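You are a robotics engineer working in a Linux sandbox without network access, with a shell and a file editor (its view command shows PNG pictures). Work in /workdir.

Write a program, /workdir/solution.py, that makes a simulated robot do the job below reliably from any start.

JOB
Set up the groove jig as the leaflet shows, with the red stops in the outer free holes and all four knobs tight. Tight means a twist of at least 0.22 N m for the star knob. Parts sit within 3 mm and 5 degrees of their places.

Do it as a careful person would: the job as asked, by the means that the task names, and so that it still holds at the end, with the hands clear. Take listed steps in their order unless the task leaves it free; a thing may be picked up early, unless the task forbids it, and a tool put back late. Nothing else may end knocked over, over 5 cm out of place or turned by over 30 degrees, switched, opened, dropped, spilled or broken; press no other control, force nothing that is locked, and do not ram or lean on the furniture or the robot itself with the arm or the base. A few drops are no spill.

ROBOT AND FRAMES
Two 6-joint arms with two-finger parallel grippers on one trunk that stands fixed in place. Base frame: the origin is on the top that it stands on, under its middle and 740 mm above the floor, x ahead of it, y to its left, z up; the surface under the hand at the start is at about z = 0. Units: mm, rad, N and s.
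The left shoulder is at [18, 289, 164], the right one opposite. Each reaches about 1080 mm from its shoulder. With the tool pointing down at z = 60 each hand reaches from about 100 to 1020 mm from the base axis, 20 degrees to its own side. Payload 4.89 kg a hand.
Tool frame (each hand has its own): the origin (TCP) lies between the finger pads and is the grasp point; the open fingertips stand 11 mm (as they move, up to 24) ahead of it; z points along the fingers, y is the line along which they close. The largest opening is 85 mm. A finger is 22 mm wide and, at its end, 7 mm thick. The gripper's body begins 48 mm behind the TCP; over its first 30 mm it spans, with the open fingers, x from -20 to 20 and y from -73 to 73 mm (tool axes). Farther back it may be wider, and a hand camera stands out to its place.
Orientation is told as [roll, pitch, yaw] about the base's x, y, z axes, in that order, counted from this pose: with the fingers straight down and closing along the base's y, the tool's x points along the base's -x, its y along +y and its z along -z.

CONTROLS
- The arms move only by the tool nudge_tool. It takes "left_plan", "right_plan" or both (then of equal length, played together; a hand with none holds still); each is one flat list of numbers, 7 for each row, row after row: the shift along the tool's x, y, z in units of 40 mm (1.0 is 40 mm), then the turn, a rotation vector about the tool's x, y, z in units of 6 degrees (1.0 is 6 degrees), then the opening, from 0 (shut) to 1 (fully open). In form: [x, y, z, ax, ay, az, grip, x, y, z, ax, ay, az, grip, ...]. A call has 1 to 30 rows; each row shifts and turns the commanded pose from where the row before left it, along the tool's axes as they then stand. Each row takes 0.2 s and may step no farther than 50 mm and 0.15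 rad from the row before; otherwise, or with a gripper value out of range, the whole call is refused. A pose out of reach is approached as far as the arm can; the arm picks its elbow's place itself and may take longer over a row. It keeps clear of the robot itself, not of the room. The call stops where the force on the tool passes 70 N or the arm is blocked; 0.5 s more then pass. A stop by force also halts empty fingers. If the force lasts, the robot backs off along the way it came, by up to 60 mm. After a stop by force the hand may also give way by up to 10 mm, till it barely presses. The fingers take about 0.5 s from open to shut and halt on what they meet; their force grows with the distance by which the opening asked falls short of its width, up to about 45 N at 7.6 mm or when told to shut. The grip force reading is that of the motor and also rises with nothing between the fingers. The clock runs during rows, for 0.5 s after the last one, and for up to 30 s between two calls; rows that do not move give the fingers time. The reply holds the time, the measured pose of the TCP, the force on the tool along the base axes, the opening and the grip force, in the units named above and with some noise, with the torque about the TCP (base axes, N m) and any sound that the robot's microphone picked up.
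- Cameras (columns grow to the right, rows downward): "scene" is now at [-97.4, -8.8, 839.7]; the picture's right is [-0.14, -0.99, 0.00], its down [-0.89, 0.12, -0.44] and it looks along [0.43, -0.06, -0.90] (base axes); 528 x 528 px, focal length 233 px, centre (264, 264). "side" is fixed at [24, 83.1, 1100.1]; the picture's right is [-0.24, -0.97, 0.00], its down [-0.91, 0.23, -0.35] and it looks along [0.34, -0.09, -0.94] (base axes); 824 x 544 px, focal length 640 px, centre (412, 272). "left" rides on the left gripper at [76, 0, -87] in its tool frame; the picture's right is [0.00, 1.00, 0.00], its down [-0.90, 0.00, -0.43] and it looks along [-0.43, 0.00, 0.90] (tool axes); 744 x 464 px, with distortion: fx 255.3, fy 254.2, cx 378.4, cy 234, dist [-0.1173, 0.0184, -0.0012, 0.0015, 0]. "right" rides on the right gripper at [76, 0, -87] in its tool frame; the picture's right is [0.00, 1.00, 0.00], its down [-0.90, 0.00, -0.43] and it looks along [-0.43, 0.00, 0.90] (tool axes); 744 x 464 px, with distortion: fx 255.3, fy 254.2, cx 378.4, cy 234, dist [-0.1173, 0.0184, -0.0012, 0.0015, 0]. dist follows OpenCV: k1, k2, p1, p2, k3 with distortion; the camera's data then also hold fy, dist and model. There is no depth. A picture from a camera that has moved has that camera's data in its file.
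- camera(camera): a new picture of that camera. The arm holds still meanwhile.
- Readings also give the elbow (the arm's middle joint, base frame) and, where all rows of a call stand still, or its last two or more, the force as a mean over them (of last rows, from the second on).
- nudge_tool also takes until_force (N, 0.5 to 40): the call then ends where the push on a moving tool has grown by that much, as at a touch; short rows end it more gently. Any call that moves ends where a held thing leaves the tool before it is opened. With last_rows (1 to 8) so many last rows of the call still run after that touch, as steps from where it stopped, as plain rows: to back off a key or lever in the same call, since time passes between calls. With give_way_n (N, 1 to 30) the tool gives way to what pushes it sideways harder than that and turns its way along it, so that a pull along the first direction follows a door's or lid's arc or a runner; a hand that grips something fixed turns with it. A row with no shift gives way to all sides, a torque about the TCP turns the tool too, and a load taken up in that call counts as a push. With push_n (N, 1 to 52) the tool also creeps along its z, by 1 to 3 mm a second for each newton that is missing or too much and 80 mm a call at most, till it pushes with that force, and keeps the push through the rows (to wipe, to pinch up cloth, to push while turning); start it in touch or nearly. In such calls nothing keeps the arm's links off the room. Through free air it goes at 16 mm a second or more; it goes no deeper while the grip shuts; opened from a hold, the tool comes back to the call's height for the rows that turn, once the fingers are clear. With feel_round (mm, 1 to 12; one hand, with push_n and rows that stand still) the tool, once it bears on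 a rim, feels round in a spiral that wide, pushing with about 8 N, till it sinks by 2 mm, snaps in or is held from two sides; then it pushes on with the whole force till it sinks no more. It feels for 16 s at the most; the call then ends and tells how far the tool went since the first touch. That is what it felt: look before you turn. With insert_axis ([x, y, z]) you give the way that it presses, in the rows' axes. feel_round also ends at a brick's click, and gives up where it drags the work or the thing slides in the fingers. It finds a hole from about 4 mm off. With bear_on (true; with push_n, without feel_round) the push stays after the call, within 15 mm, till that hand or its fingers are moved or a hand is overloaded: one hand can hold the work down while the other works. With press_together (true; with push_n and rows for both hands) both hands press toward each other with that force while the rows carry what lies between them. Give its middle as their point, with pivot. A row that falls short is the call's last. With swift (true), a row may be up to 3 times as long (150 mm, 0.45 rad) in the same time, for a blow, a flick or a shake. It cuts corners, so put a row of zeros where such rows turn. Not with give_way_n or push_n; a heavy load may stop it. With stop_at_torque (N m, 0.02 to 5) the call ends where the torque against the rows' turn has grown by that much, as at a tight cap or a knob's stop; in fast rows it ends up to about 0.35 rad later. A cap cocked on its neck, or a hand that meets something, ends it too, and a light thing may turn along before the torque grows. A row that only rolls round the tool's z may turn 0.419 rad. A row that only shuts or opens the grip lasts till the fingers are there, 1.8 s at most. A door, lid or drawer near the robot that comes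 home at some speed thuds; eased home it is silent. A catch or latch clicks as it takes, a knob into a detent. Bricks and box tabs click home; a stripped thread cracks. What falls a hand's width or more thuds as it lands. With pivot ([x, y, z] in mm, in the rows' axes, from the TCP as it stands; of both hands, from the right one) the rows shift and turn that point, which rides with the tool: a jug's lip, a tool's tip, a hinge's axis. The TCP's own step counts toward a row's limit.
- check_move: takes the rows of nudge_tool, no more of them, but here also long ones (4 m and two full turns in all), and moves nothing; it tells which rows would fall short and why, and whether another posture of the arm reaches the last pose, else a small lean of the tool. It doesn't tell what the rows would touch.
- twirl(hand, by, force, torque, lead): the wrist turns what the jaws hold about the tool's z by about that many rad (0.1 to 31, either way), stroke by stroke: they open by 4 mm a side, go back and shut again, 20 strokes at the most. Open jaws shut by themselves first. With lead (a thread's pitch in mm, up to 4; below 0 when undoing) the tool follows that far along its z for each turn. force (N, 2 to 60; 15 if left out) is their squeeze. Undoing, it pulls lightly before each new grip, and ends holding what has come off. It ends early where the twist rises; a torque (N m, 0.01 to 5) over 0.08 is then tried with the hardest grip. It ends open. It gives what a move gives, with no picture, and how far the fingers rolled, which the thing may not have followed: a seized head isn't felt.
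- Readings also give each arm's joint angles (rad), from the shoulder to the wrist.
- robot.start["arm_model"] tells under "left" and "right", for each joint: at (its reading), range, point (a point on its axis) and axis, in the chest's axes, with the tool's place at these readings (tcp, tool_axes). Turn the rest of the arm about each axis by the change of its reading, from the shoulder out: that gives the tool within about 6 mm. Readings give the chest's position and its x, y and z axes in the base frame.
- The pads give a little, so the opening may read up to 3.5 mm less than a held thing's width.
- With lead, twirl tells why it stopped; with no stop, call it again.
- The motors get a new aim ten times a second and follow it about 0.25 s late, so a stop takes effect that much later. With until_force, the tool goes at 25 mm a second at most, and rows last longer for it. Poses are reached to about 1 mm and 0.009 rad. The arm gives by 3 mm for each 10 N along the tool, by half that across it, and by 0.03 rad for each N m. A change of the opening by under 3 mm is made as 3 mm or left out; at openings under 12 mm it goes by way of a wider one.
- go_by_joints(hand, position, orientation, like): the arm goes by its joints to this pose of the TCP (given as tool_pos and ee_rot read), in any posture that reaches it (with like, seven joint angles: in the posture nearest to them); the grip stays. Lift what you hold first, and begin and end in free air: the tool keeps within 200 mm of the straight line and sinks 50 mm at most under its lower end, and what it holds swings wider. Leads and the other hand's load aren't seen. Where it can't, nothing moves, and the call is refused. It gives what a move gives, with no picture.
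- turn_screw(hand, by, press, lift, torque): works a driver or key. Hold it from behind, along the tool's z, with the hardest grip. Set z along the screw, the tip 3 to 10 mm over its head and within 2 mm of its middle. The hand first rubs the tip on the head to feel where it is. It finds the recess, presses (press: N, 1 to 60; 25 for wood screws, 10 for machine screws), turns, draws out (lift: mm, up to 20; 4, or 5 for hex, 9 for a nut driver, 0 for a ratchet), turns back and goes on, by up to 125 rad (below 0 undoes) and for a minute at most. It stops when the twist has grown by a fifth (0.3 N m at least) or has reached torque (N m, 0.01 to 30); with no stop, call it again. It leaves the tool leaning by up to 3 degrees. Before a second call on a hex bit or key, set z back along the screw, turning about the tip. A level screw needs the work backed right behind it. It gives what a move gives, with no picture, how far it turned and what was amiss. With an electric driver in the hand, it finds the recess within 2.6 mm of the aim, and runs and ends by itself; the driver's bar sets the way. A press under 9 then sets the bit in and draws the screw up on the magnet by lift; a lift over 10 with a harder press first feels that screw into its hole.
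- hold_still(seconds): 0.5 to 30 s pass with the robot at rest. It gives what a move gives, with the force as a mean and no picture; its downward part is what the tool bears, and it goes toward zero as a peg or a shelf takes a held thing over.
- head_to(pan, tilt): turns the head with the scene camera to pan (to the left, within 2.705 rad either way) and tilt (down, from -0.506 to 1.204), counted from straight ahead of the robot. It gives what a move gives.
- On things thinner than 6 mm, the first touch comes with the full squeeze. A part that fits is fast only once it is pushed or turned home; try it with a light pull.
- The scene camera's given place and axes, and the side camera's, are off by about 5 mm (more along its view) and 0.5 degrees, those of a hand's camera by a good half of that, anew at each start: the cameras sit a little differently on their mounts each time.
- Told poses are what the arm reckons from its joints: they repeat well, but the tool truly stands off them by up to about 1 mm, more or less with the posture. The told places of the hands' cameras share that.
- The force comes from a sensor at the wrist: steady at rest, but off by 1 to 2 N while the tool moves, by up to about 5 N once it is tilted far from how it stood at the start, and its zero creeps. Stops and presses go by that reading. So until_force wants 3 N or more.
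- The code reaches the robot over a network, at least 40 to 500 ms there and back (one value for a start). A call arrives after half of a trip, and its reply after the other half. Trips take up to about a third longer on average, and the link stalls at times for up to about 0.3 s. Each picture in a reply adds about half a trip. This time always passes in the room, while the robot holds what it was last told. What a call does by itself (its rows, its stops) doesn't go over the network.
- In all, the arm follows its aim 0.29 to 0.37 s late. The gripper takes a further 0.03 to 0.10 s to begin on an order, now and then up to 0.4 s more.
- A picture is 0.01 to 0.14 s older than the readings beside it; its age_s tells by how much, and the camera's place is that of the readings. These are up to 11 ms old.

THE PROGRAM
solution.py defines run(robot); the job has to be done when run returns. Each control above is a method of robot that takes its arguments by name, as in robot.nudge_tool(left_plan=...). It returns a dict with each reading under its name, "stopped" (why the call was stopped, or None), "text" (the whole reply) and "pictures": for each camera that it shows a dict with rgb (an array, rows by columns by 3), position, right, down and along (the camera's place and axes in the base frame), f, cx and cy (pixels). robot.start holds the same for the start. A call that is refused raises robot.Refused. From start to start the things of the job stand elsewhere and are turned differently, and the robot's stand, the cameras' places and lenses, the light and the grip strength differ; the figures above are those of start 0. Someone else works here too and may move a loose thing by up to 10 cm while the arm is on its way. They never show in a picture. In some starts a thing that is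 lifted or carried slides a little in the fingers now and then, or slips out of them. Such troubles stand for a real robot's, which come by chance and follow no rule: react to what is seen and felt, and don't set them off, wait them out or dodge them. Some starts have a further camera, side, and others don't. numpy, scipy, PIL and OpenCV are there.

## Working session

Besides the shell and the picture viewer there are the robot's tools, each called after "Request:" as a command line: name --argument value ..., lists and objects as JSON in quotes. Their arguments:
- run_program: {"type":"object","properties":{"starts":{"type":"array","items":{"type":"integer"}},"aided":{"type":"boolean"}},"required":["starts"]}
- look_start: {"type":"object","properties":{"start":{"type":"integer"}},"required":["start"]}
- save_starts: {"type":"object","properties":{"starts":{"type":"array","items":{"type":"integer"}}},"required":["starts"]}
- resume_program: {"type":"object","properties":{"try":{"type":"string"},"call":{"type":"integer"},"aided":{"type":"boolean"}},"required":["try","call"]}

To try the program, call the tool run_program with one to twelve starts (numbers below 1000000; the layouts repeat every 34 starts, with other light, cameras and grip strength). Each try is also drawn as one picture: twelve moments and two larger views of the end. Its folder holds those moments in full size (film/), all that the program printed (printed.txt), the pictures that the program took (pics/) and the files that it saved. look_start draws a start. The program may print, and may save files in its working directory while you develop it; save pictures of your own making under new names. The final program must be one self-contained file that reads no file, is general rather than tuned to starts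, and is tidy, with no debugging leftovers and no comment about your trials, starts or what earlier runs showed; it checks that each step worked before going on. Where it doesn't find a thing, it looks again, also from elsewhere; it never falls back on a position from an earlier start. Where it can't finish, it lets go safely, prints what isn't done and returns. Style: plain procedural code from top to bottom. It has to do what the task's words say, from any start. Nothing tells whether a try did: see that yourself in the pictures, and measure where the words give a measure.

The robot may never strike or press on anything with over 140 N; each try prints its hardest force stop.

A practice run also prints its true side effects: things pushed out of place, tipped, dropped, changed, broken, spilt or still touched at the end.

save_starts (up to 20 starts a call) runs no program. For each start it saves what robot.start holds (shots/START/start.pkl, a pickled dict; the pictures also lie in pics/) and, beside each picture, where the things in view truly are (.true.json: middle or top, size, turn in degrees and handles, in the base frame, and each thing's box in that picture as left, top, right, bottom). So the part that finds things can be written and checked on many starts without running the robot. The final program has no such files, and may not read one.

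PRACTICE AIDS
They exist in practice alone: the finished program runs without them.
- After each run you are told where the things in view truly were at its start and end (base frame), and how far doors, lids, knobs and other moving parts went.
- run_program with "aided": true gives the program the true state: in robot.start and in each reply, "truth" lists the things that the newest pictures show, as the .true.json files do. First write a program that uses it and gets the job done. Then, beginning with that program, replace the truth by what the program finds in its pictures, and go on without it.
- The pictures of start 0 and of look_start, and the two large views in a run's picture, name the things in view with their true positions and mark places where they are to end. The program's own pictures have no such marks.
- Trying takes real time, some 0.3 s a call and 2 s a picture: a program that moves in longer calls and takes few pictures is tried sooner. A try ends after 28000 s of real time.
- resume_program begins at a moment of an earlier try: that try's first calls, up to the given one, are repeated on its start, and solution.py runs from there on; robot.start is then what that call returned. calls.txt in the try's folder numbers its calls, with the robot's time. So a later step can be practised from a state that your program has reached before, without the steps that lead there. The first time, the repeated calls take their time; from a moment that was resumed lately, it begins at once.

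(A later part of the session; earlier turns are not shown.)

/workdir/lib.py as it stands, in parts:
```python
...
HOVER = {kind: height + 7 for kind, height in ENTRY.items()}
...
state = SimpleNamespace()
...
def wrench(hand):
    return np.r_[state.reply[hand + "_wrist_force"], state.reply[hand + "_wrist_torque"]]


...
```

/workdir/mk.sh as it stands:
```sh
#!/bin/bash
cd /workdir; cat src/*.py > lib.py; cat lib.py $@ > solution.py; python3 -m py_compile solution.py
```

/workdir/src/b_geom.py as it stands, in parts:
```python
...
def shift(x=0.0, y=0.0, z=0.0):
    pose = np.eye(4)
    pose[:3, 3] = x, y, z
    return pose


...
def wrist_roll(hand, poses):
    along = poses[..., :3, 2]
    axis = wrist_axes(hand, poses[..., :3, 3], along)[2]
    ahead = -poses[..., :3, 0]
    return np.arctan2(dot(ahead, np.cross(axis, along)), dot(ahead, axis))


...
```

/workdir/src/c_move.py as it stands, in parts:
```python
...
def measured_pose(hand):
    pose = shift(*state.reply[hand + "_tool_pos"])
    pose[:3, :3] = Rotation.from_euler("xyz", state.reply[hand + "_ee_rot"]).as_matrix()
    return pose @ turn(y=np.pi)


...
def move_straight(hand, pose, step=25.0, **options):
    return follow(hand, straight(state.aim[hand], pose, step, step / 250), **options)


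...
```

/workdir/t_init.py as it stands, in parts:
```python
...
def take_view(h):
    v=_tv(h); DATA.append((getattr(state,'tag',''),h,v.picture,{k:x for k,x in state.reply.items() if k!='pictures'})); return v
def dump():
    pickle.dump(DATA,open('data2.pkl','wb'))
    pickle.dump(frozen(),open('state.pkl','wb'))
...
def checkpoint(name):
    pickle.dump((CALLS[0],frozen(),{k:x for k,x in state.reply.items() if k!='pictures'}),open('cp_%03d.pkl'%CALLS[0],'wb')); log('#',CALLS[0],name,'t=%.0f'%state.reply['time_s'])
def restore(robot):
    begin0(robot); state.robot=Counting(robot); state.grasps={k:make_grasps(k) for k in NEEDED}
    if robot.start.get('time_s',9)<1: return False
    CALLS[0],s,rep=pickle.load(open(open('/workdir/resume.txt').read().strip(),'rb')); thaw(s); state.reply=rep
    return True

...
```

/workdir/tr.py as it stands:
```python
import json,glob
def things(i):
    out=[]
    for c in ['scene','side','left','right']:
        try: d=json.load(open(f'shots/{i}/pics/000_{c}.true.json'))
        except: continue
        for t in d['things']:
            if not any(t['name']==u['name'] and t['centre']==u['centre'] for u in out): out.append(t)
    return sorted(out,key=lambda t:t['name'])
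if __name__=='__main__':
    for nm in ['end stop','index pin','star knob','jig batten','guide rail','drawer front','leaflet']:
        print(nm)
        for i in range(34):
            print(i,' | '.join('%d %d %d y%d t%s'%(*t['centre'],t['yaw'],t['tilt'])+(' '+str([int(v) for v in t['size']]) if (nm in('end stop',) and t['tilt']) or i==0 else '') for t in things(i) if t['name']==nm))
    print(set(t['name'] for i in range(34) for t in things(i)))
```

```bash
cd /workdir && cat src/e_fit.py src/f_find.py src/g_survey.py
```

```text
# ---------------------------------------------------------------- fitting shapes to pictures

def circle(radius, count, lobes=0.0):
    angle = np.arange(count) * 2 * np.pi / count
    return (radius + lobes * np.cos(6 * angle))[:, None] * np.c_[np.cos(angle), np.sin(angle)]


def rectangle(length, width):
    corners = np.array([(1, -1), (1, 1), (-1, 1), (-1, -1), (1, -1)]) * (length / 2, width / 2)
    return np.vstack([chain(a, b, int(max(np.linalg.norm(b - a) / 9, 6)) + 1)[:-1]
                      for a, b in zip(corners, corners[1:])])


def solid(outline, levels, centre=(0, 0)):
    """A closed mesh: the outline at each (scale, height), with a cap at both ends."""
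    levels = [(0, levels[0][1]), *levels, (0, levels[-1][1])]
    return np.array([np.c_[outline * scale + centre, np.full(len(outline), float(z))] for scale, z in levels])


def make_shape(meshes, rings=()):
    """The edges and faces of the meshes. A ring (x, y, z, radius, up) is a round mark on a face."""
    edges, faces = [], []
    for mesh in meshes:
        beside = np.roll(mesh, -1, 1)
        normal = unit(np.cross(beside[1:] - mesh[:-1], mesh[1:] - beside[:-1]))
        faces.append(np.stack([(mesh[1:] + mesh[:-1] + beside[1:] + beside[:-1]) / 4, normal], -2).reshape(-1, 2, 3))
        for start, end, one, two in ((mesh[1:-1], beside[1:-1], normal[:-1], normal[1:]),
                                     (mesh[1:-2], mesh[2:-1], normal[1:-1], np.roll(normal, 1, 1)[1:-1])):
            edges.append(np.stack([(start + end) / 2, unit(end - start), one, two], -2)[dot(one, two) < 0.9999])
    for x, y, z, radius, up in rings:
        out = np.c_[circle(1, 16), np.zeros(16)]
        edges.append(np.stack([(x, y, z) + radius * out, np.cross(UP, out), up * UP + 0 * out, up * UP + 0 * out], 1))
    edges, faces = np.concatenate(edges), np.concatenate(faces)
    return SimpleNamespace(meshes=meshes, points=edges[:, 0], tangents=edges[:, 1], normals=edges[:, 2:],
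                           faces=faces[:, 0], face_normals=faces[:, 1])


def make_shapes():
    def block(length, width, height):
        return solid(rectangle(length, width), [(1, 0), (1, height / 2), (1, height)])

    def holes(kind):
        return [(x, 0, z, HOLE_RADIUS, up) for x in HOLES[kind] for z, up in ((0, -1), (SIZE[kind][2], 1))]

    shapes = {kind: make_shape([block(*SIZE[kind])], holes(kind)) for kind in ("batten", "front", "rail")}
    shapes["plate"] = make_shape([block(*SIZE["plate"])], [(x, y, SIZE["plate"][2], HOLE_RADIUS, 1) for x, y in PIN_HOLES])
    shapes["leaflet"] = make_shape([block(*SIZE["leaflet"])])
    shapes["stop"] = make_shape([block(*SIZE["stop"])] + [
        solid(circle(3.5, 12), [(1, -PEG_LENGTH), (1, -5), (1, -0.5)], (x, 0)) for x in (-PEG_PITCH, PEG_PITCH)])
    shapes["pin"] = make_shape([solid(circle(1, 24), PIN_PROFILE)])
    shapes["knob"] = make_shape([solid(circle(15.0, 48, 2.5), [(1, KNOB_HUB), (1, 24)]),
                                 solid(circle(12, 24), [(1, 0), (1, KNOB_HUB / 2), (1, KNOB_HUB)])])
    return shapes


def inside(mesh, points):
    centre, heights = mesh[0, 0, :2], mesh[1:-1, 0, 2]
    rims = mesh[1:-1, :, :2] - centre
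    offsets = points[..., :2] - centre
    radius = np.interp(np.arctan2(offsets[..., 1], offsets[..., 0]), np.arctan2(rims[0, :, 1], rims[0, :, 0]),
                       np.linalg.norm(rims[0], axis=1), period=2 * np.pi)
    scale = np.interp(points[..., 2], heights, np.linalg.norm(rims[:, 0], axis=1) / np.linalg.norm(rims[0, 0]), 0, 0)
    return np.linalg.norm(offsets, axis=-1) < radius * scale - 0.3


def unhidden(view, kind, pose, points, screens):
    """Which points of a part neither the part itself, the robot nor the screening boxes hide."""
    eye = camera_pose(view)[:3, 3]
    world = apply(pose, points)
    spots = project(view, world)
    seen = in_sight(view, spots) & (box_depth(eye, unit(world - eye), screens) > spots[:, 2] - 3)
    if kind in ("pin", "knob", "stop"):
        way = points[:, None] + np.arange(2, 40, 3)[:, None] * unit(apply(inverse(pose), eye) - points)[:, None]
        for mesh in state.shapes[kind].meshes:
            seen &= ~inside(mesh, way).any(1)
    return seen


def seen_edges(view, kind, pose, screens):
    """The part's edge points that the picture should show, and the edges' directions there."""
    shape = state.shapes[kind]
    facing = dot(shape.normals, unit(apply(inverse(pose), camera_pose(view)[:3, 3]) - shape.points)[:, None])
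    most, least, bend = facing.max(1), facing.min(1), dot(shape.normals[:, 0], shape.normals[:, 1])
    outline = (least <= 0) & (most > np.where(bend < 0.3, 0.2, 0))
    crease = (least > 0.2) & ((bend < 0.3) | (bend > 0.9999)) & ((bend > 0.3) | (kind not in ("plate", "knob", "pin")))
    chosen = np.flatnonzero(outline | crease)
    chosen = chosen[unhidden(view, kind, pose, shape.points[chosen], screens)]
    return shape.points[chosen], shape.tangents[chosen]


def sample(image, spots):
    spots = spots.astype(np.float32)
    return cv2.remap(image, spots[..., 0], spots[..., 1], cv2.INTER_LINEAR, borderMode=cv2.BORDER_REPLICATE)


def find_edges(view, pose, points, tangents, reach):
    """For each point the nearest clear edge in the picture: its pixel, its normal and its strength."""
    spots = project(view, apply(pose, points))[:, :2]
    along = unit(project(view, apply(pose, points + 0.5 * tangents))[:, :2] - spots + 1e-9)
    across = along[:, ::-1] * (1, -1)
    steps = np.arange(-reach - 2, reach + 2.1, 0.5)
    profile = np.mean([sample(view.smooth, (spots + side * along)[:, None] + steps[:, None] * across[:, None])
                       for side in (-1, 0, 1)], 0)
    change = profile[:, 4:] - profile[:, :-4]
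    slope = np.linalg.norm(change, axis=2)
    contrast = np.linalg.norm(change / (profile[:, 4:] + profile[:, :-4] + 30), axis=2) * 2
    steps = steps[2:-2]
    peak = (slope[:, 1:-1] >= slope[:, 2:]) & (slope[:, 1:-1] > slope[:, :-2])
    merit = peak * np.sqrt(np.minimum(contrast[:, 1:-1], 0.6)) * np.exp(-0.7 * (steps[1:-1] / reach) ** 2)
    rows, best = np.arange(len(points)), merit.argmax(1) + 1
    before, at, after = (slope[rows, best + k] for k in (-1, 0, 1))
    offset = steps[best] + np.clip(0.25 * (after - before) / np.maximum(2 * at - before - after, 1e-6), -0.5, 0.5)
    strength = np.clip((contrast[rows, best] - 0.06) / 0.14, 0, 1) * peak.any(1)
    return spots + offset[:, None] * across, across, strength


def nudged(pose, change):
    return pose @ shift(*change[:3]) @ turn(*change[3:6])


def fit_edges(views, kind, place, spread, reaches, screens=()):
    """Find the values for which place(values, view), the part's pose, lays its edges on the pictures'.

    spread tells how far each value is likely to be from zero. Returns the values, the share of
    the expected edge points that were found, and their number.
    """
    spread = np.array(spread, float)
    values, share, count = np.zeros(len(spread)), 0.0, 0
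    for reach in reaches:
        matches = []
        for view in views:
            pose = place(values, view)
            points, tangents = seen_edges(view, kind, pose, screens)
            if len(points) > 3:
                matches.append((view, points, *find_edges(view, pose, points, tangents, reach)))
        if not matches:
            return values, 0.0, 0
        strength = np.concatenate([match[4] for match in matches])

        def misses(trial):
            return np.concatenate([dot(project(view, apply(place(trial, view), points))[:, :2] - found, across)
                                   for view, points, found, across, _ in matches])

        miss = misses(values)
        slopes = np.array([misses(values + 0.01 * step) - miss for step in np.diag(spread)]).T / 0.01
        step = np.zeros(len(spread))
        for tolerance in np.geomspace(reach, max(reach / 6, 0.5), 6):
            weighted = slopes.T * (strength / (1 + ((miss + slopes @ step) / tolerance) ** 2) ** 2 / 4)
            step = -np.linalg.solve(weighted @ slopes + np.eye(len(spread)), weighted @ miss + values / spread)
        values = values + step * spread
        found = strength * (np.abs(miss + slopes @ step) < 1.0)
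        share, count = found.mean(), int(found.sum())
    return values, share, count


# ---------------------------------------------------------------- finding things

def ramp(value, low, high):
    return np.clip((value - low) / (high - low), 0, 1)


def likeness(view, kind):
    """Per pixel: how much it looks like the kind, how much its hue alone does, and its tone."""
    colour = view.log - view.bench
    light, red, blue = colour[..., 1], colour[..., 0] - colour[..., 1], colour[..., 2] - colour[..., 1]
    if kind in ("front", "leaflet", "knob"):
        hue = ramp(np.abs(red - blue), 0.42, 0.3) * ramp(np.abs(red + 0.8 * blue), 0.16, 0.09)
        tone = -light if kind == "knob" else light
        return np.dstack([hue * ramp(tone - 0.2 * (kind == "knob"), -0.1, 0.2), hue, tone])
    if kind == "plate":
        hue = ramp(red + 0.8 * blue, 0.04, 0.1) * ramp(red, 0.65, 0.5) * ramp(light, 0.1, -0.2)
    elif kind == "batten":
        hue = ramp(red - blue, 0.24, 0.36) * ramp(blue, -0.7, -0.55) * ramp(red + blue, 0.13, 0.05)
    elif kind == "rail":
        hue = ramp(blue - red, 0.3, 0.7)
    elif kind == "stop":
        hue = ramp(red + 0.5 * blue, 0.35, 0.55)
    else:
        hue = ramp(-blue - red, 0.2, 0.45)
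    return np.dstack([hue, hue, 0 * hue])


def probes(kind):
    """Points round the part at its top and bottom: a little inside it, and a little outside."""
    length, width, height = SIZE[kind]
    if kind in ("pin", "knob"):
        rims = [circle(radius, 12) for radius in ((4, 13) if kind == "pin" else (9, 21))]
    else:
        share = np.array([(x, y) for x in np.linspace(-1, 1, 8) for y in (-1, 1)]
                         + [(x, y) for x in (-1, 1) for y in np.linspace(-1, 1, 4)])
        outward = np.where(np.arange(24)[:, None] < 16, (0, 1), (1, 0)) * np.sign(share)
        inner = share * (length / 2 - 4, width / 2 - 4)
        rims = [inner, inner + 9 * outward]
    low = PIN_SHAFT if kind == "pin" else 0
    inset = min(3, height / 2)
    levels = ((low + inset, height - inset), (low - 3, height + 3))
    return np.array([[np.c_[rim, np.full(len(rim), z)] for z in pair] for rim, pair in zip(rims, levels)])


def screened(view, screens):
    """The view with these boxes blocking it as well."""
    camera = camera_pose(view)
    depth = box_depth(camera[:3, 3], view.rays @ camera[:3, :3].T, screens).reshape(view.depth.shape)
    return SimpleNamespace(**{**vars(view), "depth": np.minimum(view.depth, depth + 3)})


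def colour_match(views, images, kind, poses):
    """For each pose: the evidence that the part is there, and how well what is seen of it agrees."""
    points = probes(kind)
    world = apply(poses, points.reshape(-1, 3))
    agreed, total = 0.0, 0.0
    for view, image in zip(views, images):
        spots = project(view, world)
        seen = in_sight(view, spots).reshape(len(poses), 4, -1).all(1)
        values = sample(image, spots).reshape(len(poses), *points.shape[:3], 3)
        inner, outer = values[:, 0].mean(1), values[:, 1]
        differs = np.maximum(1 - outer[..., 1], ramp(inner[:, None, :, 2] - outer[..., 2], 0.08, 0.28)).max(1)
        weight = np.minimum(330 / spots[:, 0, 2], 1.3) ** 2
        agreed = agreed + weight * (seen * inner[..., 0] * differs).mean(1)
        total = total + weight * seen.mean(1)
    return agreed - 0.4 * total, agreed / (total + 0.1)


def changes(values):
    """Poses from rows of three shifts and a rotation vector."""
    poses = np.tile(np.eye(4), (len(values), 1, 1))
    poses[:, :3, :3], poses[:, :3, 3] = Rotation.from_rotvec(values[:, 3:]).as_matrix(), values[:, :3]
    return poses


def improve(views, images, kind, poses, vary, keep=60):
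    """Keep the poses that match best and try small changes to them. Returns them, the best first."""
    scores = colour_match(views, images, kind, poses)[0]
    for scale in (1.0, 1.0, 0.6, 0.4, 0.25, 0.15):
        best = np.argsort(-scores)[:keep]
        trials = vary(np.repeat(poses[best], 8, 0), scale)
        poses = np.concatenate([poses[best], trials])
        scores = np.r_[scores[best], colour_match(views, images, kind, trials)[0]]
    return poses[np.argsort(-scores)[:keep]]


def moved_about(kind, poses, values):
    """The poses shifted and turned about the part's middle, by values in the base's axes."""
    centres = middle(kind, poses)
    steps = changes(values)
    steps[:, :3, 3] += centres - (steps[:, :3, :3] @ centres[..., None])[..., 0]
    return steps @ poses


def varied(kind, lift=0.0):
    """A way to vary poses on the bench at random; with lift also in height and tilt."""
    length = max(SIZE[kind])

    def vary(poses, scale):
        spread = np.array([5, 5, lift, lift / length, lift / length, 20 / length])
        values = state.random.normal(size=(len(poses), 6)) * spread * scale
        values[:, :2] += poses[:, :2, 0] * state.random.normal(0, scale * length / 15, (len(poses), 1))
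        return moved_about(kind, poses, values)
    return vary


def resting_poses(kind):
    """The ways in which the part can lie on a level top at z = 0, the usual one first."""
    length, width, height = SIZE[kind]
    if kind == "pin":
        return [np.eye(4), shift(z=width / 2) @ turn(y=np.pi / 2)]
    poses = [np.eye(4), shift(z=width / 2) @ turn(x=np.pi / 2), shift(z=height) @ turn(x=np.pi)]
    if kind == "stop":
        return poses + [shift(z=PEG_LENGTH)]
    return poses if kind == "knob" else poses[:2] if kind == "batten" else poses[:1]


def support_height(points):
    """Height of the bench, the plate, the holder or a fitted part under each point."""
    height = np.zeros(points.shape[:-1])
    for pose, half in support_boxes():
        over = (np.abs(apply(inverse(pose), points))[..., :2] < half[:2]).all(-1)
        height = np.where(over, np.maximum(height, pose[2, 3] + half[2]), height)
    return height


def on_bench(points):
    local = apply(inverse(state.plate), points)
    return ((local[..., :2] > (BENCH_FRONT, SIDE_WALL)) & (local[..., :2] < (BACK_WALL, BENCH_LEFT))).all(-1)


def seed_poses(views, images, kind, near, reach, count=2400):
    """Random resting poses that put the part on pixels which look like it."""
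    poses = []
    for view, image in zip(views, images):
        camera = camera_pose(view)
        rays = view.rays @ camera[:3, :3].T
        rays = rays / np.maximum(-rays[:, 2:], 0.1)
        points = camera[:3, 3] + rays * (camera[2, 3] - 20)
        like = image[2::4, 2::4, 0]
        chance = (np.maximum(like - cv2.blur(like, (15, 15)), 0) ** 2).ravel() * (
            (view.depth.ravel() > np.linalg.norm(points - camera[:3, 3], axis=1) - 60) & (rays[:, 2] < -0.99)
            & (np.linalg.norm(points[:, :2] - near[:2], axis=1) < reach) & on_bench(points))
        if chance.sum() < 0.1:
            continue
        picks = state.random.choice(len(rays), count // len(views), p=chance / chance.sum())
        rests = np.array(resting_poses(kind))
        rests = rests[state.random.integers(-len(rests), len(rests), len(picks)).clip(0)]
        values = np.zeros((len(picks), 6))
        values[:, 5] = state.random.uniform(-np.pi, np.pi, len(picks))
        rests = changes(values) @ rests
        spot = np.zeros((len(picks), 1, 3)) + (0, 0, 44 if kind == "pin" else SIZE[kind][2] / 2)
        spot[:, 0, 0] = state.random.uniform(-0.35, 0.35, len(picks)) * SIZE[kind][0] * (kind in HOLES)
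        spot = apply(rests, spot)[:, 0]
        floor = support_height(camera[:3, 3] + rays[picks] * (camera[2, 3] - spot[:, 2:] - state.random.uniform(
            0, 45, (len(picks), 1))))
        rests[:, :3, 3] += camera[:3, 3] + rays[picks] * (camera[2, 3] - spot[:, 2] - floor)[:, None] - spot
        poses.append(rests)
    return np.concatenate(poses) if poses else None


def fit_pose(views, kind, pose, spread, reaches=(6, 4, 2.5, 2.5), screens=()):
    """Fit the part's edges, moving it in the base's axes. Returns the pose, share and count."""
    def place(values, _=None):
        return moved_about(kind, pose[None], values[None])[0]

    values, share, count = fit_edges(views, kind, place, np.maximum(spread, 1e-6), reaches, screens)
    return place(values), share, count


def look_alikes(kind, pose):
    """Poses that its colour alone can't tell from this one."""
    def about(centre, turns):
        return [pose @ shift(z=centre) @ spin @ shift(z=-centre) for spin in turns]

    if kind == "stop":
        return about(SIZE[kind][2] / 2, [turn(x=k * np.pi / 2) for k in range(4)])
    if kind == "knob":
        return about(12, [turn(x=over) @ turn(z=k * np.pi / 12) for over in (0, np.pi) for k in range(4)])
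    if kind == "pin" and abs(pose[2, 2]) < 0.7:
        head = shift(*apply(pose, (0, 0, 43)))
        return [head @ turn(z=end + aside) @ inverse(head) @ pose
                for end in (0, np.pi) for aside in np.linspace(-0.3, 0.3, 5)]
    return [pose]


def screens_for(thing=None):
    """The boxes that may hide a part, or would be mistaken for it."""
    return room_boxes() + [part_box("plate", state.plate), part_box("holder", holder_pose())] + [
        thing_box(known.kind, known.pose) for known in state.loose + state.fitted if known is not thing]


def rested(kind, pose):
    """The pose laid flat on what is under it, where it nearly lies so; else None."""
    centre = middle(kind, pose)
    for rest in resting_poses(kind):
        for spin in ([0] if kind in HOLES else np.arange(24) * np.pi / 12):
            for flip in (0, np.pi):
                guess = rest @ turn(z=spin + flip)
                between = pose[:3, :3] @ guess[:3, :3].T
                flat = turn(z=yaw_of(between)) @ guess
                flat = shift(*(centre - middle(kind, flat))[:2], support_height(centre)) @ flat
                if between[2, 2] > np.cos(0.06 if kind in HOLES else 0.14) and distance(flat, pose) < 4.5:
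                    return flat
    return None


def settle(views, kind, pose, screens):
    """Fit a part that lies about there. Returns its pose, its edge share and count."""
    length = max(SIZE[kind])
    free = (4, 4, 4, 0.03, 0.03, 12 / length) if kind in HOLES else (4, 4, 1, 0.03, 0.03, 0.2)
    fits = [fit_pose(views, kind, guess, free, screens=screens) for guess in look_alikes(kind, pose)]
    loose = max(fits, key=lambda fit: fit[1])
    flat = rested(kind, loose[0])
    if flat is None:
        return loose
    flat = fit_pose(views, kind, flat, (2, 2, 0.3, 0, 0, 5 / length), (3, 2.5), screens)
    return flat if flat[1] > loose[1] - 0.12 else loose


def detect(views, kind, near=np.zeros(3), reach=2000.0, thing=None):
    """The best find of a part of this kind, leaving out those that are known (but for thing)."""
    screens = screens_for(thing)
    twins = [thing_box(kind, known.pose, 5) for known in state.loose + state.fitted
             if known.kind == kind and known is not thing]
    blocked = [screened(view, screens + twins) for view in views]
    images = [likeness(view, kind) for view in views]
    best = None
    for attempt in range(4):
        poses = seed_poses(blocked, images, kind, near, reach)
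        if poses is None:
            break
        poses = improve(blocked, images, kind, poses, varied(kind, lift=3.0 * (attempt % 2) * (len(views) > 1)))
        evidence, agreement = colour_match(blocked, images, kind, poses[:1])
        if evidence[0] < 0.1 or agreement[0] < 0.55:
            continue
        pose, share, count = settle(views, kind, poses[0], screens)
        agreement = colour_match(blocked, images, kind, pose[None])[1][0]
        if count >= 20 and agreement > 0.55 and share > (LEAST_SHARE[kind] if best is None else best.share):
            best = Thing(kind, pose, share)
            if share > 0.78:
                break
    return best


def missing(kind):
    known = state.loose + state.fitted + [held for held in state.held.values() if held]
    return NEEDED[kind] - sum(thing.kind == kind for thing in known)


def refresh(views):
    """Forget the loose parts that are no longer where they were, and add those newly seen."""
    for thing in list(state.loose):
        blocked = [screened(view, screens_for(thing)) for view in views]
        images = [likeness(view, thing.kind) for view in views]
        evidence, agreement = colour_match(blocked, images, thing.kind, thing.pose[None])
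        if evidence[0] < -0.05 and agreement[0] < 0.25:
            state.loose.remove(thing)
    for kind in NEEDED:
        while missing(kind) > 0 and (thing := detect(views, kind)):
            state.loose.append(thing)


# ---------------------------------------------------------------- getting to know the bench

def search_round(views, kind, pose, spread, screens=()):
    """Find a big thing that stands somewhere round that pose. Returns its pose and edge share."""
    views = [screened(view, screens) for view in views]
    images = [likeness(view, kind) for view in views]
    values = state.random.uniform(-1, 1, (2000, 6)) * (spread[0], spread[1], 0, 0, 0, spread[2])
    poses = moved_about(kind, np.tile(pose, (len(values), 1, 1)), values)
    best = improve(views, images, kind, poses, varied(kind))[0]
    pose, share, count = fit_pose(views, kind, best, (5, 5, 3, 0.005, 0.005, 0.02), (8, 6, 4, 2.5), screens)
    level = inverse(flat_pose(0, 0, 0, yaw_of(best))) @ best
    level[:3, 3] = 0, 0, best[2, 3]
    return flat_pose(*pose[:2, 3], 0, yaw_of(pose)) @ level, share * (count > 30)


def locate_jig(views):
    """Find the base plate, and the leaflet behind it."""
    plate, share = search_round(views, "plate", shift(370, 0), (160, 260, 0.3))
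    if share < 0.5:
        return False
    (x0, z0), (x1, z1) = LEAFLET_PROFILE[:2]
    panel = shift((x0 + x1) / 2, 0, z1 / 2) @ turn(z=-np.pi / 2) @ turn(x=np.arctan2(z1 - z0, x1 - x0))
    leaflet, share = search_round(views, "leaflet", plate @ shift(*LEAFLET_AT) @ panel, (70, 90, 0.2))
    if share < 0.3:
        return False
    state.plate, state.leaflet = plate, leaflet @ inverse(panel)
    return True


def calibrate(hand, views):
    """Work out how the hand's camera truly sits, and where this arm finds the plate."""
    def place(values, view):
        return camera_pose(view) @ inverse(nudged(np.eye(4), values)) @ inverse(camera_pose(view)) @ (
            state.plate @ flat_pose(values[6], values[7], 0, values[8]))

    start, best = state.mount[hand], (0.0, None, None)
    for attempt in range(12):
        state.mount[hand] = nudged(start, state.random.normal(size=6) * (2, 2, 4, 0, 0, 0) * (attempt > 0))
        values, share, _ = fit_edges(views, "plate", place, (3, 3, 5, 0.01, 0.01, 0.01, 5, 5, 0.01),
                                     (12, 10, 6, 4, 2.5, 2.5), leaflet_boxes())
        if share > best[0]:
            best = share, nudged(state.mount[hand], values), state.plate @ flat_pose(values[6], values[7], 0, values[8])
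        if share > 0.85:
            break
    if best[0] < 0.6:
        state.mount[hand] = start
        return False
    _, state.mount[hand], state.plate = best
    return True


def find_jig():
    """Look for the plate and the leaflet, from one place after another."""
    for hand in HANDS:
        move_straight(hand, shift(z=max(0, 345 - state.aim[hand][2, 3])) @ state.aim[hand])
    for hand, x, y, height in (("left", 370, 20, 470), ("right", 370, -20, 470), ("left", 330, 120, 520),
                               ("right", 330, -120, 520)):
        view = look_at(hand, (x, y, 0), height)
        if view and locate_jig([view]):
            return view
    raise Failure("the base plate and the leaflet were not found")


def calibration_views(hand):
    """Pictures of the plate with the hand turned and leaned in several ways."""
    views = []
    for x, z, roll, lean in ((-20, 120, -1.6, 0), (-60, 170, 0, 0.4), (0, 120, 0, -0.35), (-20, 120, 1.6, 0),
                             (-30, 150, 2.6, 0)):
        place = apply(state.plate, (x, 0, z))
        forward = wrist_axes(hand, place, -UP)[0]
        if travel(hand, tool_pose(place, roll + np.arctan2(forward[1], forward[0]) if roll else 0, lean)):
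            views.append(take_view(hand))
    return views


def survey_spots(hand):
    x, y = state.plate[:2, 3]
    if hand == "left":
        return [(x + 90, y + 400), (220, y + 380)]
    return [(200, -130), (230, -400), (x + 80, y - 460), (x + 220, y - 380)]


def survey():
    """Find the jig, calibrate both hand cameras on it and look the bench over."""
    views = [find_jig()]
    for hand in HANDS:
        if not any(calibrate(hand, calibration_views(hand)) for _ in range(2)):
            raise Failure(f"the {hand} camera could not be calibrated on the base plate")
        views += [view for spot in survey_spots(hand) if (view := look_at(hand, (*spot, 0), 330))]
    plate = state.plate
    locate_jig(views)
    state.plate = plate
    refresh(views)
```

```bash
cd /workdir; cat sim.py dv.py v.py; ls; ls runs
```

```text
from dv import *
import time,sys
def layout(n):
    setup(); state.plate=shift(*PL[str(n)]); T=tr.things(n)
    lf=[t for t in T if t['name']=='leaflet'][0]; state.leaflet=flat_pose(*lf['centre'][:2],0,np.radians(lf['yaw']+90))
    for k,c,t in truth(n):
        y=np.radians(t['yaw']+90*(k in('batten','stop')))
        P=flat_pose(c[0],c[1],round(c[2]-SIZE[k][2]/2) if k!='batten' else 0,y)
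        if k=='stop':
            P=flat_pose(c[0],c[1],c[2]-4,y)
            if n==4 and c[2]<20: P=flat_pose(c[0],c[1],16,y)@turn(x=np.pi)
            if c[2]<10: P=flat_pose(c[0],c[1],9,y)@turn(x=np.pi/2)@shift(z=-3.5)
        if k=='pin' and c[2]!=29: P=flat_pose(*c,y+np.pi/2)@turn(y=np.pi/2)@shift(z=-29)
        state.loose.append(Thing(k,P))
    if n==28: state.loose.append(Thing('pin',shift(68,-317)))
    if n==7: state.loose.append(Thing('pin',shift(313,-506)))
if __name__=='__main__':
  for n in (map(int,sys.argv[1:]) if sys.argv[1:] else range(34)):
    layout(n); out=[]; t0=time.time()
    for k,P in job_steps():
        goals=alike(k,state.plate@P); best=[]
        for t in [t for t in state.loose if t.kind==k]:
            for h in HANDS: best+=[(p.cost,h,t,p) for p in plan_picks(h,t,goals,k=='knob')[:1]]
        if not best:
            ts=[t for t in state.loose if t.kind==k]
            if ts: t=ts[0]; state.loose.remove(t); out.append('%s:NO(%s)'%(k[0],','.join('%s%d'%(h[0],np.degrees(tilt(t.pose@p.grasp))) for h in HANDS for p in plan_picks(h,t)[:1]) or middle(k,t.pose).round()))
        else:
            c,h,t,p=min(best,key=lambda b:b[0]); state.loose.remove(t); a=np.degrees(tilt(t.pose@p.grasp))
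            (a>3 or c>.7) and out.append('%s%s%.1f%s'%(k[0],h[0].upper(),c,'/%d'%round(a) if a>3 else ''))
        state.fitted.append(Thing(k,state.plate@P))
    print(n,' '.join(out),round(time.time()-t0))
import pickle,glob,json,os,cv2,numpy as np,re
import lib
from lib import *
PL=json.load(open('/workdir/plates.json'))
GR={k:make_grasps(k) for k in NEEDED}
def setup():
    state.shoulder = {h: np.array([60,-420*SIDE[h],164.]) for h in HANDS}
    state.grip = {h: 85. for h in HANDS}; state.held = {h: None for h in HANDS}
    state.mount = {h: np.eye(4) for h in HANDS}
    state.plate = state.leaflet = None; state.loose, state.fitted = [], []
    state.shapes=make_shapes(); state.grasps=GR
    state.random = np.random.default_rng(0)
def views(d):
    setup(); out=[]
    for tag,h,pic,rep in pickle.load(open(d+'/data.pkl','rb')):
        state.reply=rep; v=make_view(h,pic); v.tag=tag; v.reply=rep; out.append(v)
    return out
def sets(): return sorted((os.path.dirname(f) for f in glob.glob('/workdir/runs/*/data.pkl')),key=lambda d:(num(d)%34,num(d)))
def num(d): return int(d.split('start')[-1])
def sheet(ims,cols,name='a',sc=1):
    ims=[cv2.resize(i,None,fx=sc,fy=sc,interpolation=cv2.INTER_AREA if sc<1 else cv2.INTER_CUBIC) if sc!=1 else i for i in ims]
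    H=max(i.shape[0] for i in ims);W=max(i.shape[1] for i in ims)
    ims=[cv2.copyMakeBorder(i,0,H-i.shape[0],0,W-i.shape[1],0) for i in ims]
    while len(ims)%cols: ims.append(np.zeros_like(ims[0]))
    cv2.imwrite('/workdir/pics/'+name+'.png',np.vstack([np.hstack(ims[k:k+cols]) for k in range(0,len(ims),cols)]))
def bgr(v): return v.picture['rgb'][:,:,::-1].copy()

def draw(v,kind,pose,im=None,sc=1,col=(0,255,0),screens=()):
    if im is None: im=cv2.resize(bgr(v),None,fx=sc,fy=sc,interpolation=cv2.INTER_CUBIC)
    p,t=seen_edges(v,kind,pose,screens)
    for u,w,_ in project(v,apply(pose,p)):
        cv2.circle(im,(int(((u+.5)*sc-.5)*16),int(((w+.5)*sc-.5)*16)),16,col,-1,cv2.LINE_AA,4)
    return im
def crop(v,kind,pose,sc=3,half=60,draw_it=True):
    im=draw(v,kind,pose,sc=sc) if draw_it else cv2.resize(bgr(v),None,fx=sc,fy=sc,interpolation=cv2.INTER_CUBIC)
    u,w,_=project(v,middle(kind,pose))
    return cv2.getRectSubPix(im,(2*half*sc,2*half*sc),(float(np.clip(u,0,743))*sc,float(np.clip(w,0,463))*sc))
import tr
KN={'end stop':'stop','index pin':'pin','star knob':'knob','jig batten':'batten','guide rail':'rail','drawer front':'front'}
def truth(n):
    os.chdir('/workdir'); out=[]
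    for t in tr.things(n%34):
        if t['name'] in KN:
            k=KN[t['name']]; out.append((k,np.array(t['centre']),t))
    return out
def calibrated(d):
    V=views(d); P=shift(*PL[str(num(d)%34)]); state.plate=P
    lf=[t for t in tr.things(num(d)%34) if t['name']=='leaflet'][0]
    state.leaflet=flat_pose(*lf['centre'][:2],0,np.radians(lf['yaw']+90))
    for h in HANDS:
        vs=[v for v in V if v.hand==h and v.tag=='cal']
        def place(x,v): return v.told@inverse(nudged(np.eye(4),x))@inverse(v.told)@P@flat_pose(x[6],x[7],0,x[8])
        x,sh,n=fit_edges(vs,'plate',place,[3,3,5,.01,.01,.01,1,1,.002],(12,10,6,4,2.5,2.5))
        assert sh>.8
        state.mount[h]=nudged(np.eye(4),x)
    return V
def load2(d):
    setup(); thaw(pickle.load(open(d+'/state.pkl','rb'))); out=[]
    for tag,h,pic,rep in pickle.load(open(d+'/data2.pkl','rb')):
        state.reply=rep; v=make_view(h,pic); v.tag=tag; v.reply=rep; out.append(v)
    return out
def sets2(run='011'): return sorted(glob.glob('/workdir/runs/%s_start*'%run),key=num)

def thaw(s):
    T=lambda t: Thing(**(t if isinstance(t,dict) else vars(t)))
    vars(state).update(s); state.loose=[T(t) for t in s['loose']]; state.fitted=[T(t) for t in s['fitted']]; state.held={h:t and T(t) for h,t in s['held'].items()}
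lib.log=print
import sys,cv2,numpy as np
# v.py out cols scale rot files...
out,cols,sc,rot=sys.argv[1],int(sys.argv[2]),float(sys.argv[3]),int(sys.argv[4])
ims=[]
for f in sys.argv[5:]:
    im=cv2.imread(f)
    if rot: im=im[::-1,::-1]
    im=cv2.resize(im,None,fx=sc,fy=sc,interpolation=cv2.INTER_CUBIC if sc>1 else cv2.INTER_AREA)
    cv2.putText(im,f.split('/')[-1][:-4],(5,18),0,0.6,(0,255,255),1); ims.append(im)
H=max(i.shape[0] for i in ims);W=max(i.shape[1] for i in ims)
ims=[cv2.copyMakeBorder(i,0,H-i.shape[0],0,W-i.shape[1],0) for i in ims]
while len(ims)%cols: ims.append(np.zeros_like(ims[0]))
cv2.imwrite('pics/'+out+'.png',np.vstack([np.hstack(ims[k:k+cols]) for k in range(0,len(ims),cols)]))
__pycache__
base.py
c1.py
c10.py
c11.py
c2.py
c3.py
c4.py
c5.py
c6.py
c7.py
c8.py
c9.py
chkM.pkl
chkfit.py
dv.py
geo.py
kin.py
leafmap.py
lib.py
mk.sh
mont.py
o1.txt
o2.txt
pics
plates.json
resume.txt
runs
shots
sim.py
solution.py
src
start0
t_close.py
t_collect.py
t_init.py
t_mech.py
t_x.py
tr.py
truth.json
v.py
002_start1
004_start0
005_start22
006_start0
007_start0
008_start28
008_start7
009_start17
009_start2
009_start28
010_start15
010_start4
010_start42
010_start47
010_start48
010_start52
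010_start55
010_start56
010_start57
010_start9
011_start36
011_start38
011_start49
011_start62
011_start76
011_start90
012_start59
012_start64
013_start59
014_start59
015_start59
016_start59
```

View /workdir/start0/pics/000_side.png

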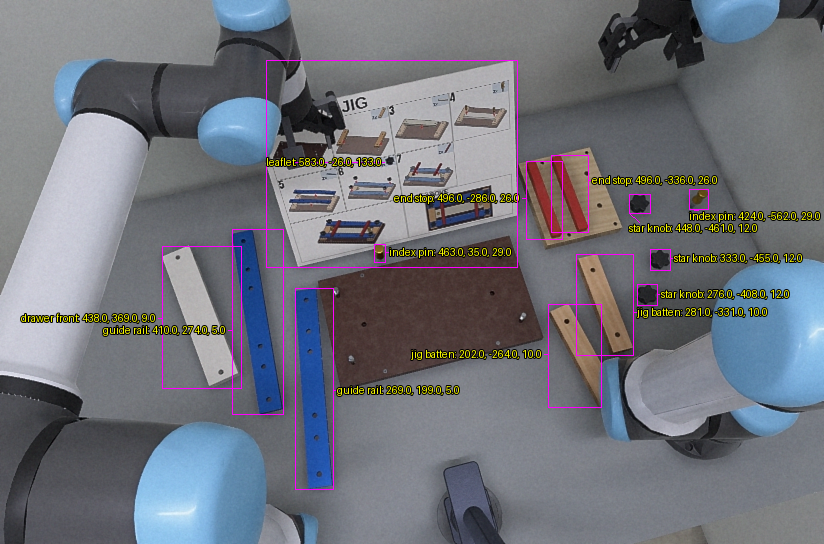

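```bash
cd /workdir && echo /workdir/runs/016_start59/cp_203.pkl > resume.txt && cat > t_k.py <<'EOF'
def run(robot):
    np.set_printoptions(suppress=True)
    restore(robot); h='right'
    try:
        tool=shift(z=-HOVER['knob'])@state.aim[h]
        print('roll',wrist_roll(h,tool[None]),state.reply['text'])
        st=move_straight(h,shift(z=-4)@tool,step=1.5,until_force=5)
        print(st,(measured_pose(h)-tool)[:3,3].round(2),wrench(h))
        checkpoint('on stud')
        for i in range(3):
            state.reply=r=state.robot.twirl(hand=h,by=25.0,force=20.0,torque=0.35,lead=1.25)
            print(r['text']); print({k:v for k,v in r.items() if k not in('text','pictures') and not k.startswith(('left','right','chest'))})
            print((measured_pose(h)-tool)[:3,3].round(2),wrist_roll(h,measured_pose(h)[None]))
            take_view(h)
            if r['stopped']: break
    finally: dump()
EOF
./mk.sh t_init.py t_k.py
```

```text
(no output)
```

Request:
resume_program --try "runs/016_start59" --call 203

```text
start 59: the program ran to its end; ended at 511 s after 7 calls; force stops 0; side effects: none; picture: runs/017_start59/film.png
truly, at the start (base frame, mm): drawer front middle [452.0, 439.0, 9.0], turned -1.0 degrees; jig batten middle [233.0, -48.0, 10.0], turned 7.0 degrees; guide rail middle [234.0, 281.0, 5.0], turned 178.0 degrees; end stop middle [546.0, -236.0, 26.0], turned -90.0 degrees; index pin middle [362.0, -478.0, 29.0], turned 48.0 degrees; jig batten middle [314.0, -313.0, 10.0], turned 85.0 degrees; guide rail middle [445.0, 343.0, 5.0], turned 180.0 degrees; end stop middle [546.0, -286.0, 26.0], turned -90.0 degrees; index pin middle [499.0, -175.0, 29.0], turned 73.0 degrees; star knob middle [438.0, -412.0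, 12.0], turned 0.0 degrees; star knob middle [387.0, -399.0, 12.0], turned -87.0 degrees; star knob middle [145.0, -245.0, 12.0], turned -86.0 degrees; star knob middle [544.0, -425.0, 12.0], turned -70.0 degrees; leaflet middle [630.0, 20.0, 133.0], turned -90.0 degrees
truly, at the end (base frame, mm): drawer front middle [396.0, 24.0, 27.0], turned -90.0 degrees; jig batten middle [397.0, 175.0, 28.0], turned 90.0 degrees; guide rail middle [234.0, 281.0, 5.0], turned 178.0 degrees; end stop middle [546.0, -236.0, 26.0], turned -90.0 degrees; jig batten middle [397.0, -126.0, 28.0], turned 90.0 degrees; guide rail middle [432.0, 40.0, 42.0], turned 90.0 degrees; end stop middle [546.0, -286.0, 26.0], turned -90.0 degrees; index pin middle [396.0, 141.0, 37.0], turned 108.0 degrees; star knob middle [145.0, -245.0, 12.0], turned -86.0 degrees; star knob middle [458.0, 174.0, 59.0], turned -102.0 degrees; leaflet middle [630.0, 20.0, 133.0], turned -90.0 degrees
oint angles: [0.787, 0.644, 0.0, 1.41, 2.053, 1.562, 2.709]
right_elbow: [235.0, -234.1, 504.0]
chest position: [0.1, 0.1, 163.9]
chest axes: [[1.0, 0.0, 0.0], [0.0, 1.0, 0.0], [0.0, 0.0, 1.0]]
head pan, tilt: [-0.019, 1.051]
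fingers rolled: 18.675
strokes: 7
{'stopped': None, 'time_s': 410.5, 'head pan, tilt': [-0.019, 1.051], 'fingers rolled': 18.675, 'strokes': 7}
[ 0.97 -1.    1.99] [-2.70950845]
time_s: 474.3
left_tool_pos: [381.6, 471.1, 317.1]
left_ee_rot: [0.005, -0.009, -0.004]
left_wrist_force: [-0.6, -0.6, -0.2]
left_mean force: [-0.48, -0.82, -0.07]
left_wrist_torque: [0.07, -0.06, 0.0]
left_opening: 48.0
left_grip_force: 0.2
left_joint angles: [-0.581, -0.482, 0.0, 2.009, 1.536, 1.571, -0.585]
left_elbow: [-101.1, 306.2, 541.0]
right_tool_pos: [458.1, 174.1, 77.7]
right_ee_rot: [-0.005, 0.007, -1.927]
right_wrist_force: [0.2, 0.2, -0.7]
right_mean force: [-0.26, 0.12, -0.82]
right_wrist_torque: [-0.03, 0.04, -0.04]
right_opening: 47.5
right_grip_force: 0.0
right_joint angles: [0.789, 0.644, 0.0, 1.415, 2.065, 1.564, 2.717]
right_elbow: [235.0, -234.1, 504.0]
chest position: [0.1, 0.1, 163.9]
chest axes: [[1.0, 0.0, 0.0], [0.0, 1.0, 0.0], [0.0, 0.0, 1.0]]
head pan, tilt: [-0.019, 1.051]
fingers rolled: 15.708
strokes: 6
{'stopped': None, 'time_s': 474.3, 'head pan, tilt': [-0.019, 1.051], 'fingers rolled': 15.708, 'strokes': 6}
[ 0.37 -0.3   0.19] [-2.71637454]
time_s: 510.4
left_tool_pos: [381.6, 471.1, 317.1]
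left_ee_rot: [0.005, -0.009, -0.004]
left_wrist_force: [-0.5, -0.9, -0.1]
left_mean force: [-0.47, -0.81, -0.22]
left_wrist_torque: [0.09, -0.04, -0.01]
left_opening: 48.0
left_grip_force: 0.1
left_joint angles: [-0.581, -0.482, 0.0, 2.009, 1.536, 1.571, -0.585]
left_elbow: [-101.1, 306.2, 541.0]
right_tool_pos: [457.6, 174.0, 78.2]
right_ee_rot: [-0.003, -0.003, 0.324]
right_wrist_force: [-0.1, 0.4, -0.7]
right_mean force: [-0.13, 0.21, -0.65]
right_wrist_torque: [-0.06, -0.01, -0.03]
right_opening: 47.5
right_grip_force: 0.1
right_joint angles: [0.794, 0.646, 0.0, 1.412, 2.059, 1.576, 0.469]
right_elbow: [233.9, -233.3, 503.9]
chest position: [0.1, 0.1, 163.9]
chest axes: [[1.0, 0.0, 0.0], [0.0, 1.0, 0.0], [0.0, 0.0, 1.0]]
head pan, tilt: [-0.019, 1.051]
fingers rolled: 4.887
strokes: 4
stopped: the twist at the wrist rose to the torque asked for
{'stopped': 'the twist at the wrist rose to the torque asked for', 'time_s': 510.4, 'head pan, tilt': [-0.019, 1.051], 'fingers rolled': 4.887, 'strokes': 4}
[-0.13 -0.4   0.69] [-0.46973896]
```

```bash
cd /workdir && grep -v -E '^(left_|chest|head|right_elbow)' runs/017_start59/printed.txt | cut -c1-220 | head -60; tail -8 runs/017_start59/calls.txt | cut -c1-200; ls runs/017_start59 runs/017_start59/film runs/017_start59/pics | head -60
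```

```text
roll [0.25466763] time_s: 340.7
right_tool_pos: [457.4, 174.6, 94.8]
right_ee_rot: [0.0, 0.004, 1.045]
right_wrist_force: [-0.2, 0.2, -0.6]
right_wrist_torque: [-0.02, -0.03, -0.01]
right_opening: 31.9
right_grip_force: 44.0
right_joint angles: [0.794, 0.63, 0.0, 1.389, 2.016, 1.573, -0.253]
right joints allow a turn about the tool's z of: [3.316, -2.793]
stopped in row 7 (right hand): the force on the tool changed by as much as was asked; the commanded pose now lies on the row's line, as far along as the tool got [ 0.67 -1.    6.19] [-0.4   0.5   0.4  -0.08 -0.07 -0.01]
# 204 on stud t=342
time_s: 410.5
right_tool_pos: [458.7, 173.4, 79.5]
right_ee_rot: [-0.009, 0.002, -1.922]
right_wrist_force: [0.2, -0.1, -0.4]
right_mean force: [-0.38, -0.27, -0.38]
right_wrist_torque: [0.0, 0.03, -0.02]
right_opening: 47.5
right_grip_force: 0.1
right_joint angles: [0.787, 0.644, 0.0, 1.41, 2.053, 1.562, 2.709]
fingers rolled: 18.675
strokes: 7
{'stopped': None, 'time_s': 410.5, 'head pan, tilt': [-0.019, 1.051], 'fingers rolled': 18.675, 'strokes': 7}
[ 0.97 -1.    1.99] [-2.70950845]
time_s: 474.3
right_tool_pos: [458.1, 174.1, 77.7]
right_ee_rot: [-0.005, 0.007, -1.927]
right_wrist_force: [0.2, 0.2, -0.7]
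right_mean force: [-0.26, 0.12, -0.82]
right_wrist_torque: [-0.03, 0.04, -0.04]
right_opening: 47.5
right_grip_force: 0.0
right_joint angles: [0.789, 0.644, 0.0, 1.415, 2.065, 1.564, 2.717]
fingers rolled: 15.708
strokes: 6
{'stopped': None, 'time_s': 474.3, 'head pan, tilt': [-0.019, 1.051], 'fingers rolled': 15.708, 'strokes': 6}
[ 0.37 -0.3   0.19] [-2.71637454]
time_s: 510.4
right_tool_pos: [457.6, 174.0, 78.2]
right_ee_rot: [-0.003, -0.003, 0.324]
right_wrist_force: [-0.1, 0.4, -0.7]
right_mean force: [-0.13, 0.21, -0.65]
right_wrist_torque: [-0.06, -0.01, -0.03]
right_opening: 47.5
right_grip_force: 0.1
right_joint angles: [0.794, 0.646, 0.0, 1.412, 2.059, 1.576, 0.469]
fingers rolled: 4.887
strokes: 4
stopped: the twist at the wrist rose to the torque asked for
{'stopped': 'the twist at the wrist rose to the torque asked for', 'time_s': 510.4, 'head pan, tilt': [-0.019, 1.051], 'fingers rolled': 4.887, 'strokes': 4}
[-0.13 -0.4   0.69] [-0.46973896]
203 340.2 s nudge_tool
204 342.5 s nudge_tool
205 410.5 s twirl
206 410.8 s camera
207 474.3 s twirl
208 474.6 s camera
209 510.4 s twirl
210 510.7 s camera
runs/017_start59:
calls.txt
cp_204.pkl
data2.pkl
film
film.png
pics
printed.txt
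solution.py
state.pkl

runs/017_start59/film:
00_138s.png
01_156s.png
02_165s.png
03_186s.png
04_210s.png
05_236s.png
06_250s.png
07_283s.png
08_319s.png
09_411s.png
10_474s.png
11_511s.png

runs/017_start59/pics:
246_right.json
246_right.png
249_right.json
249_right.png
252_right.json
252_right.png
```

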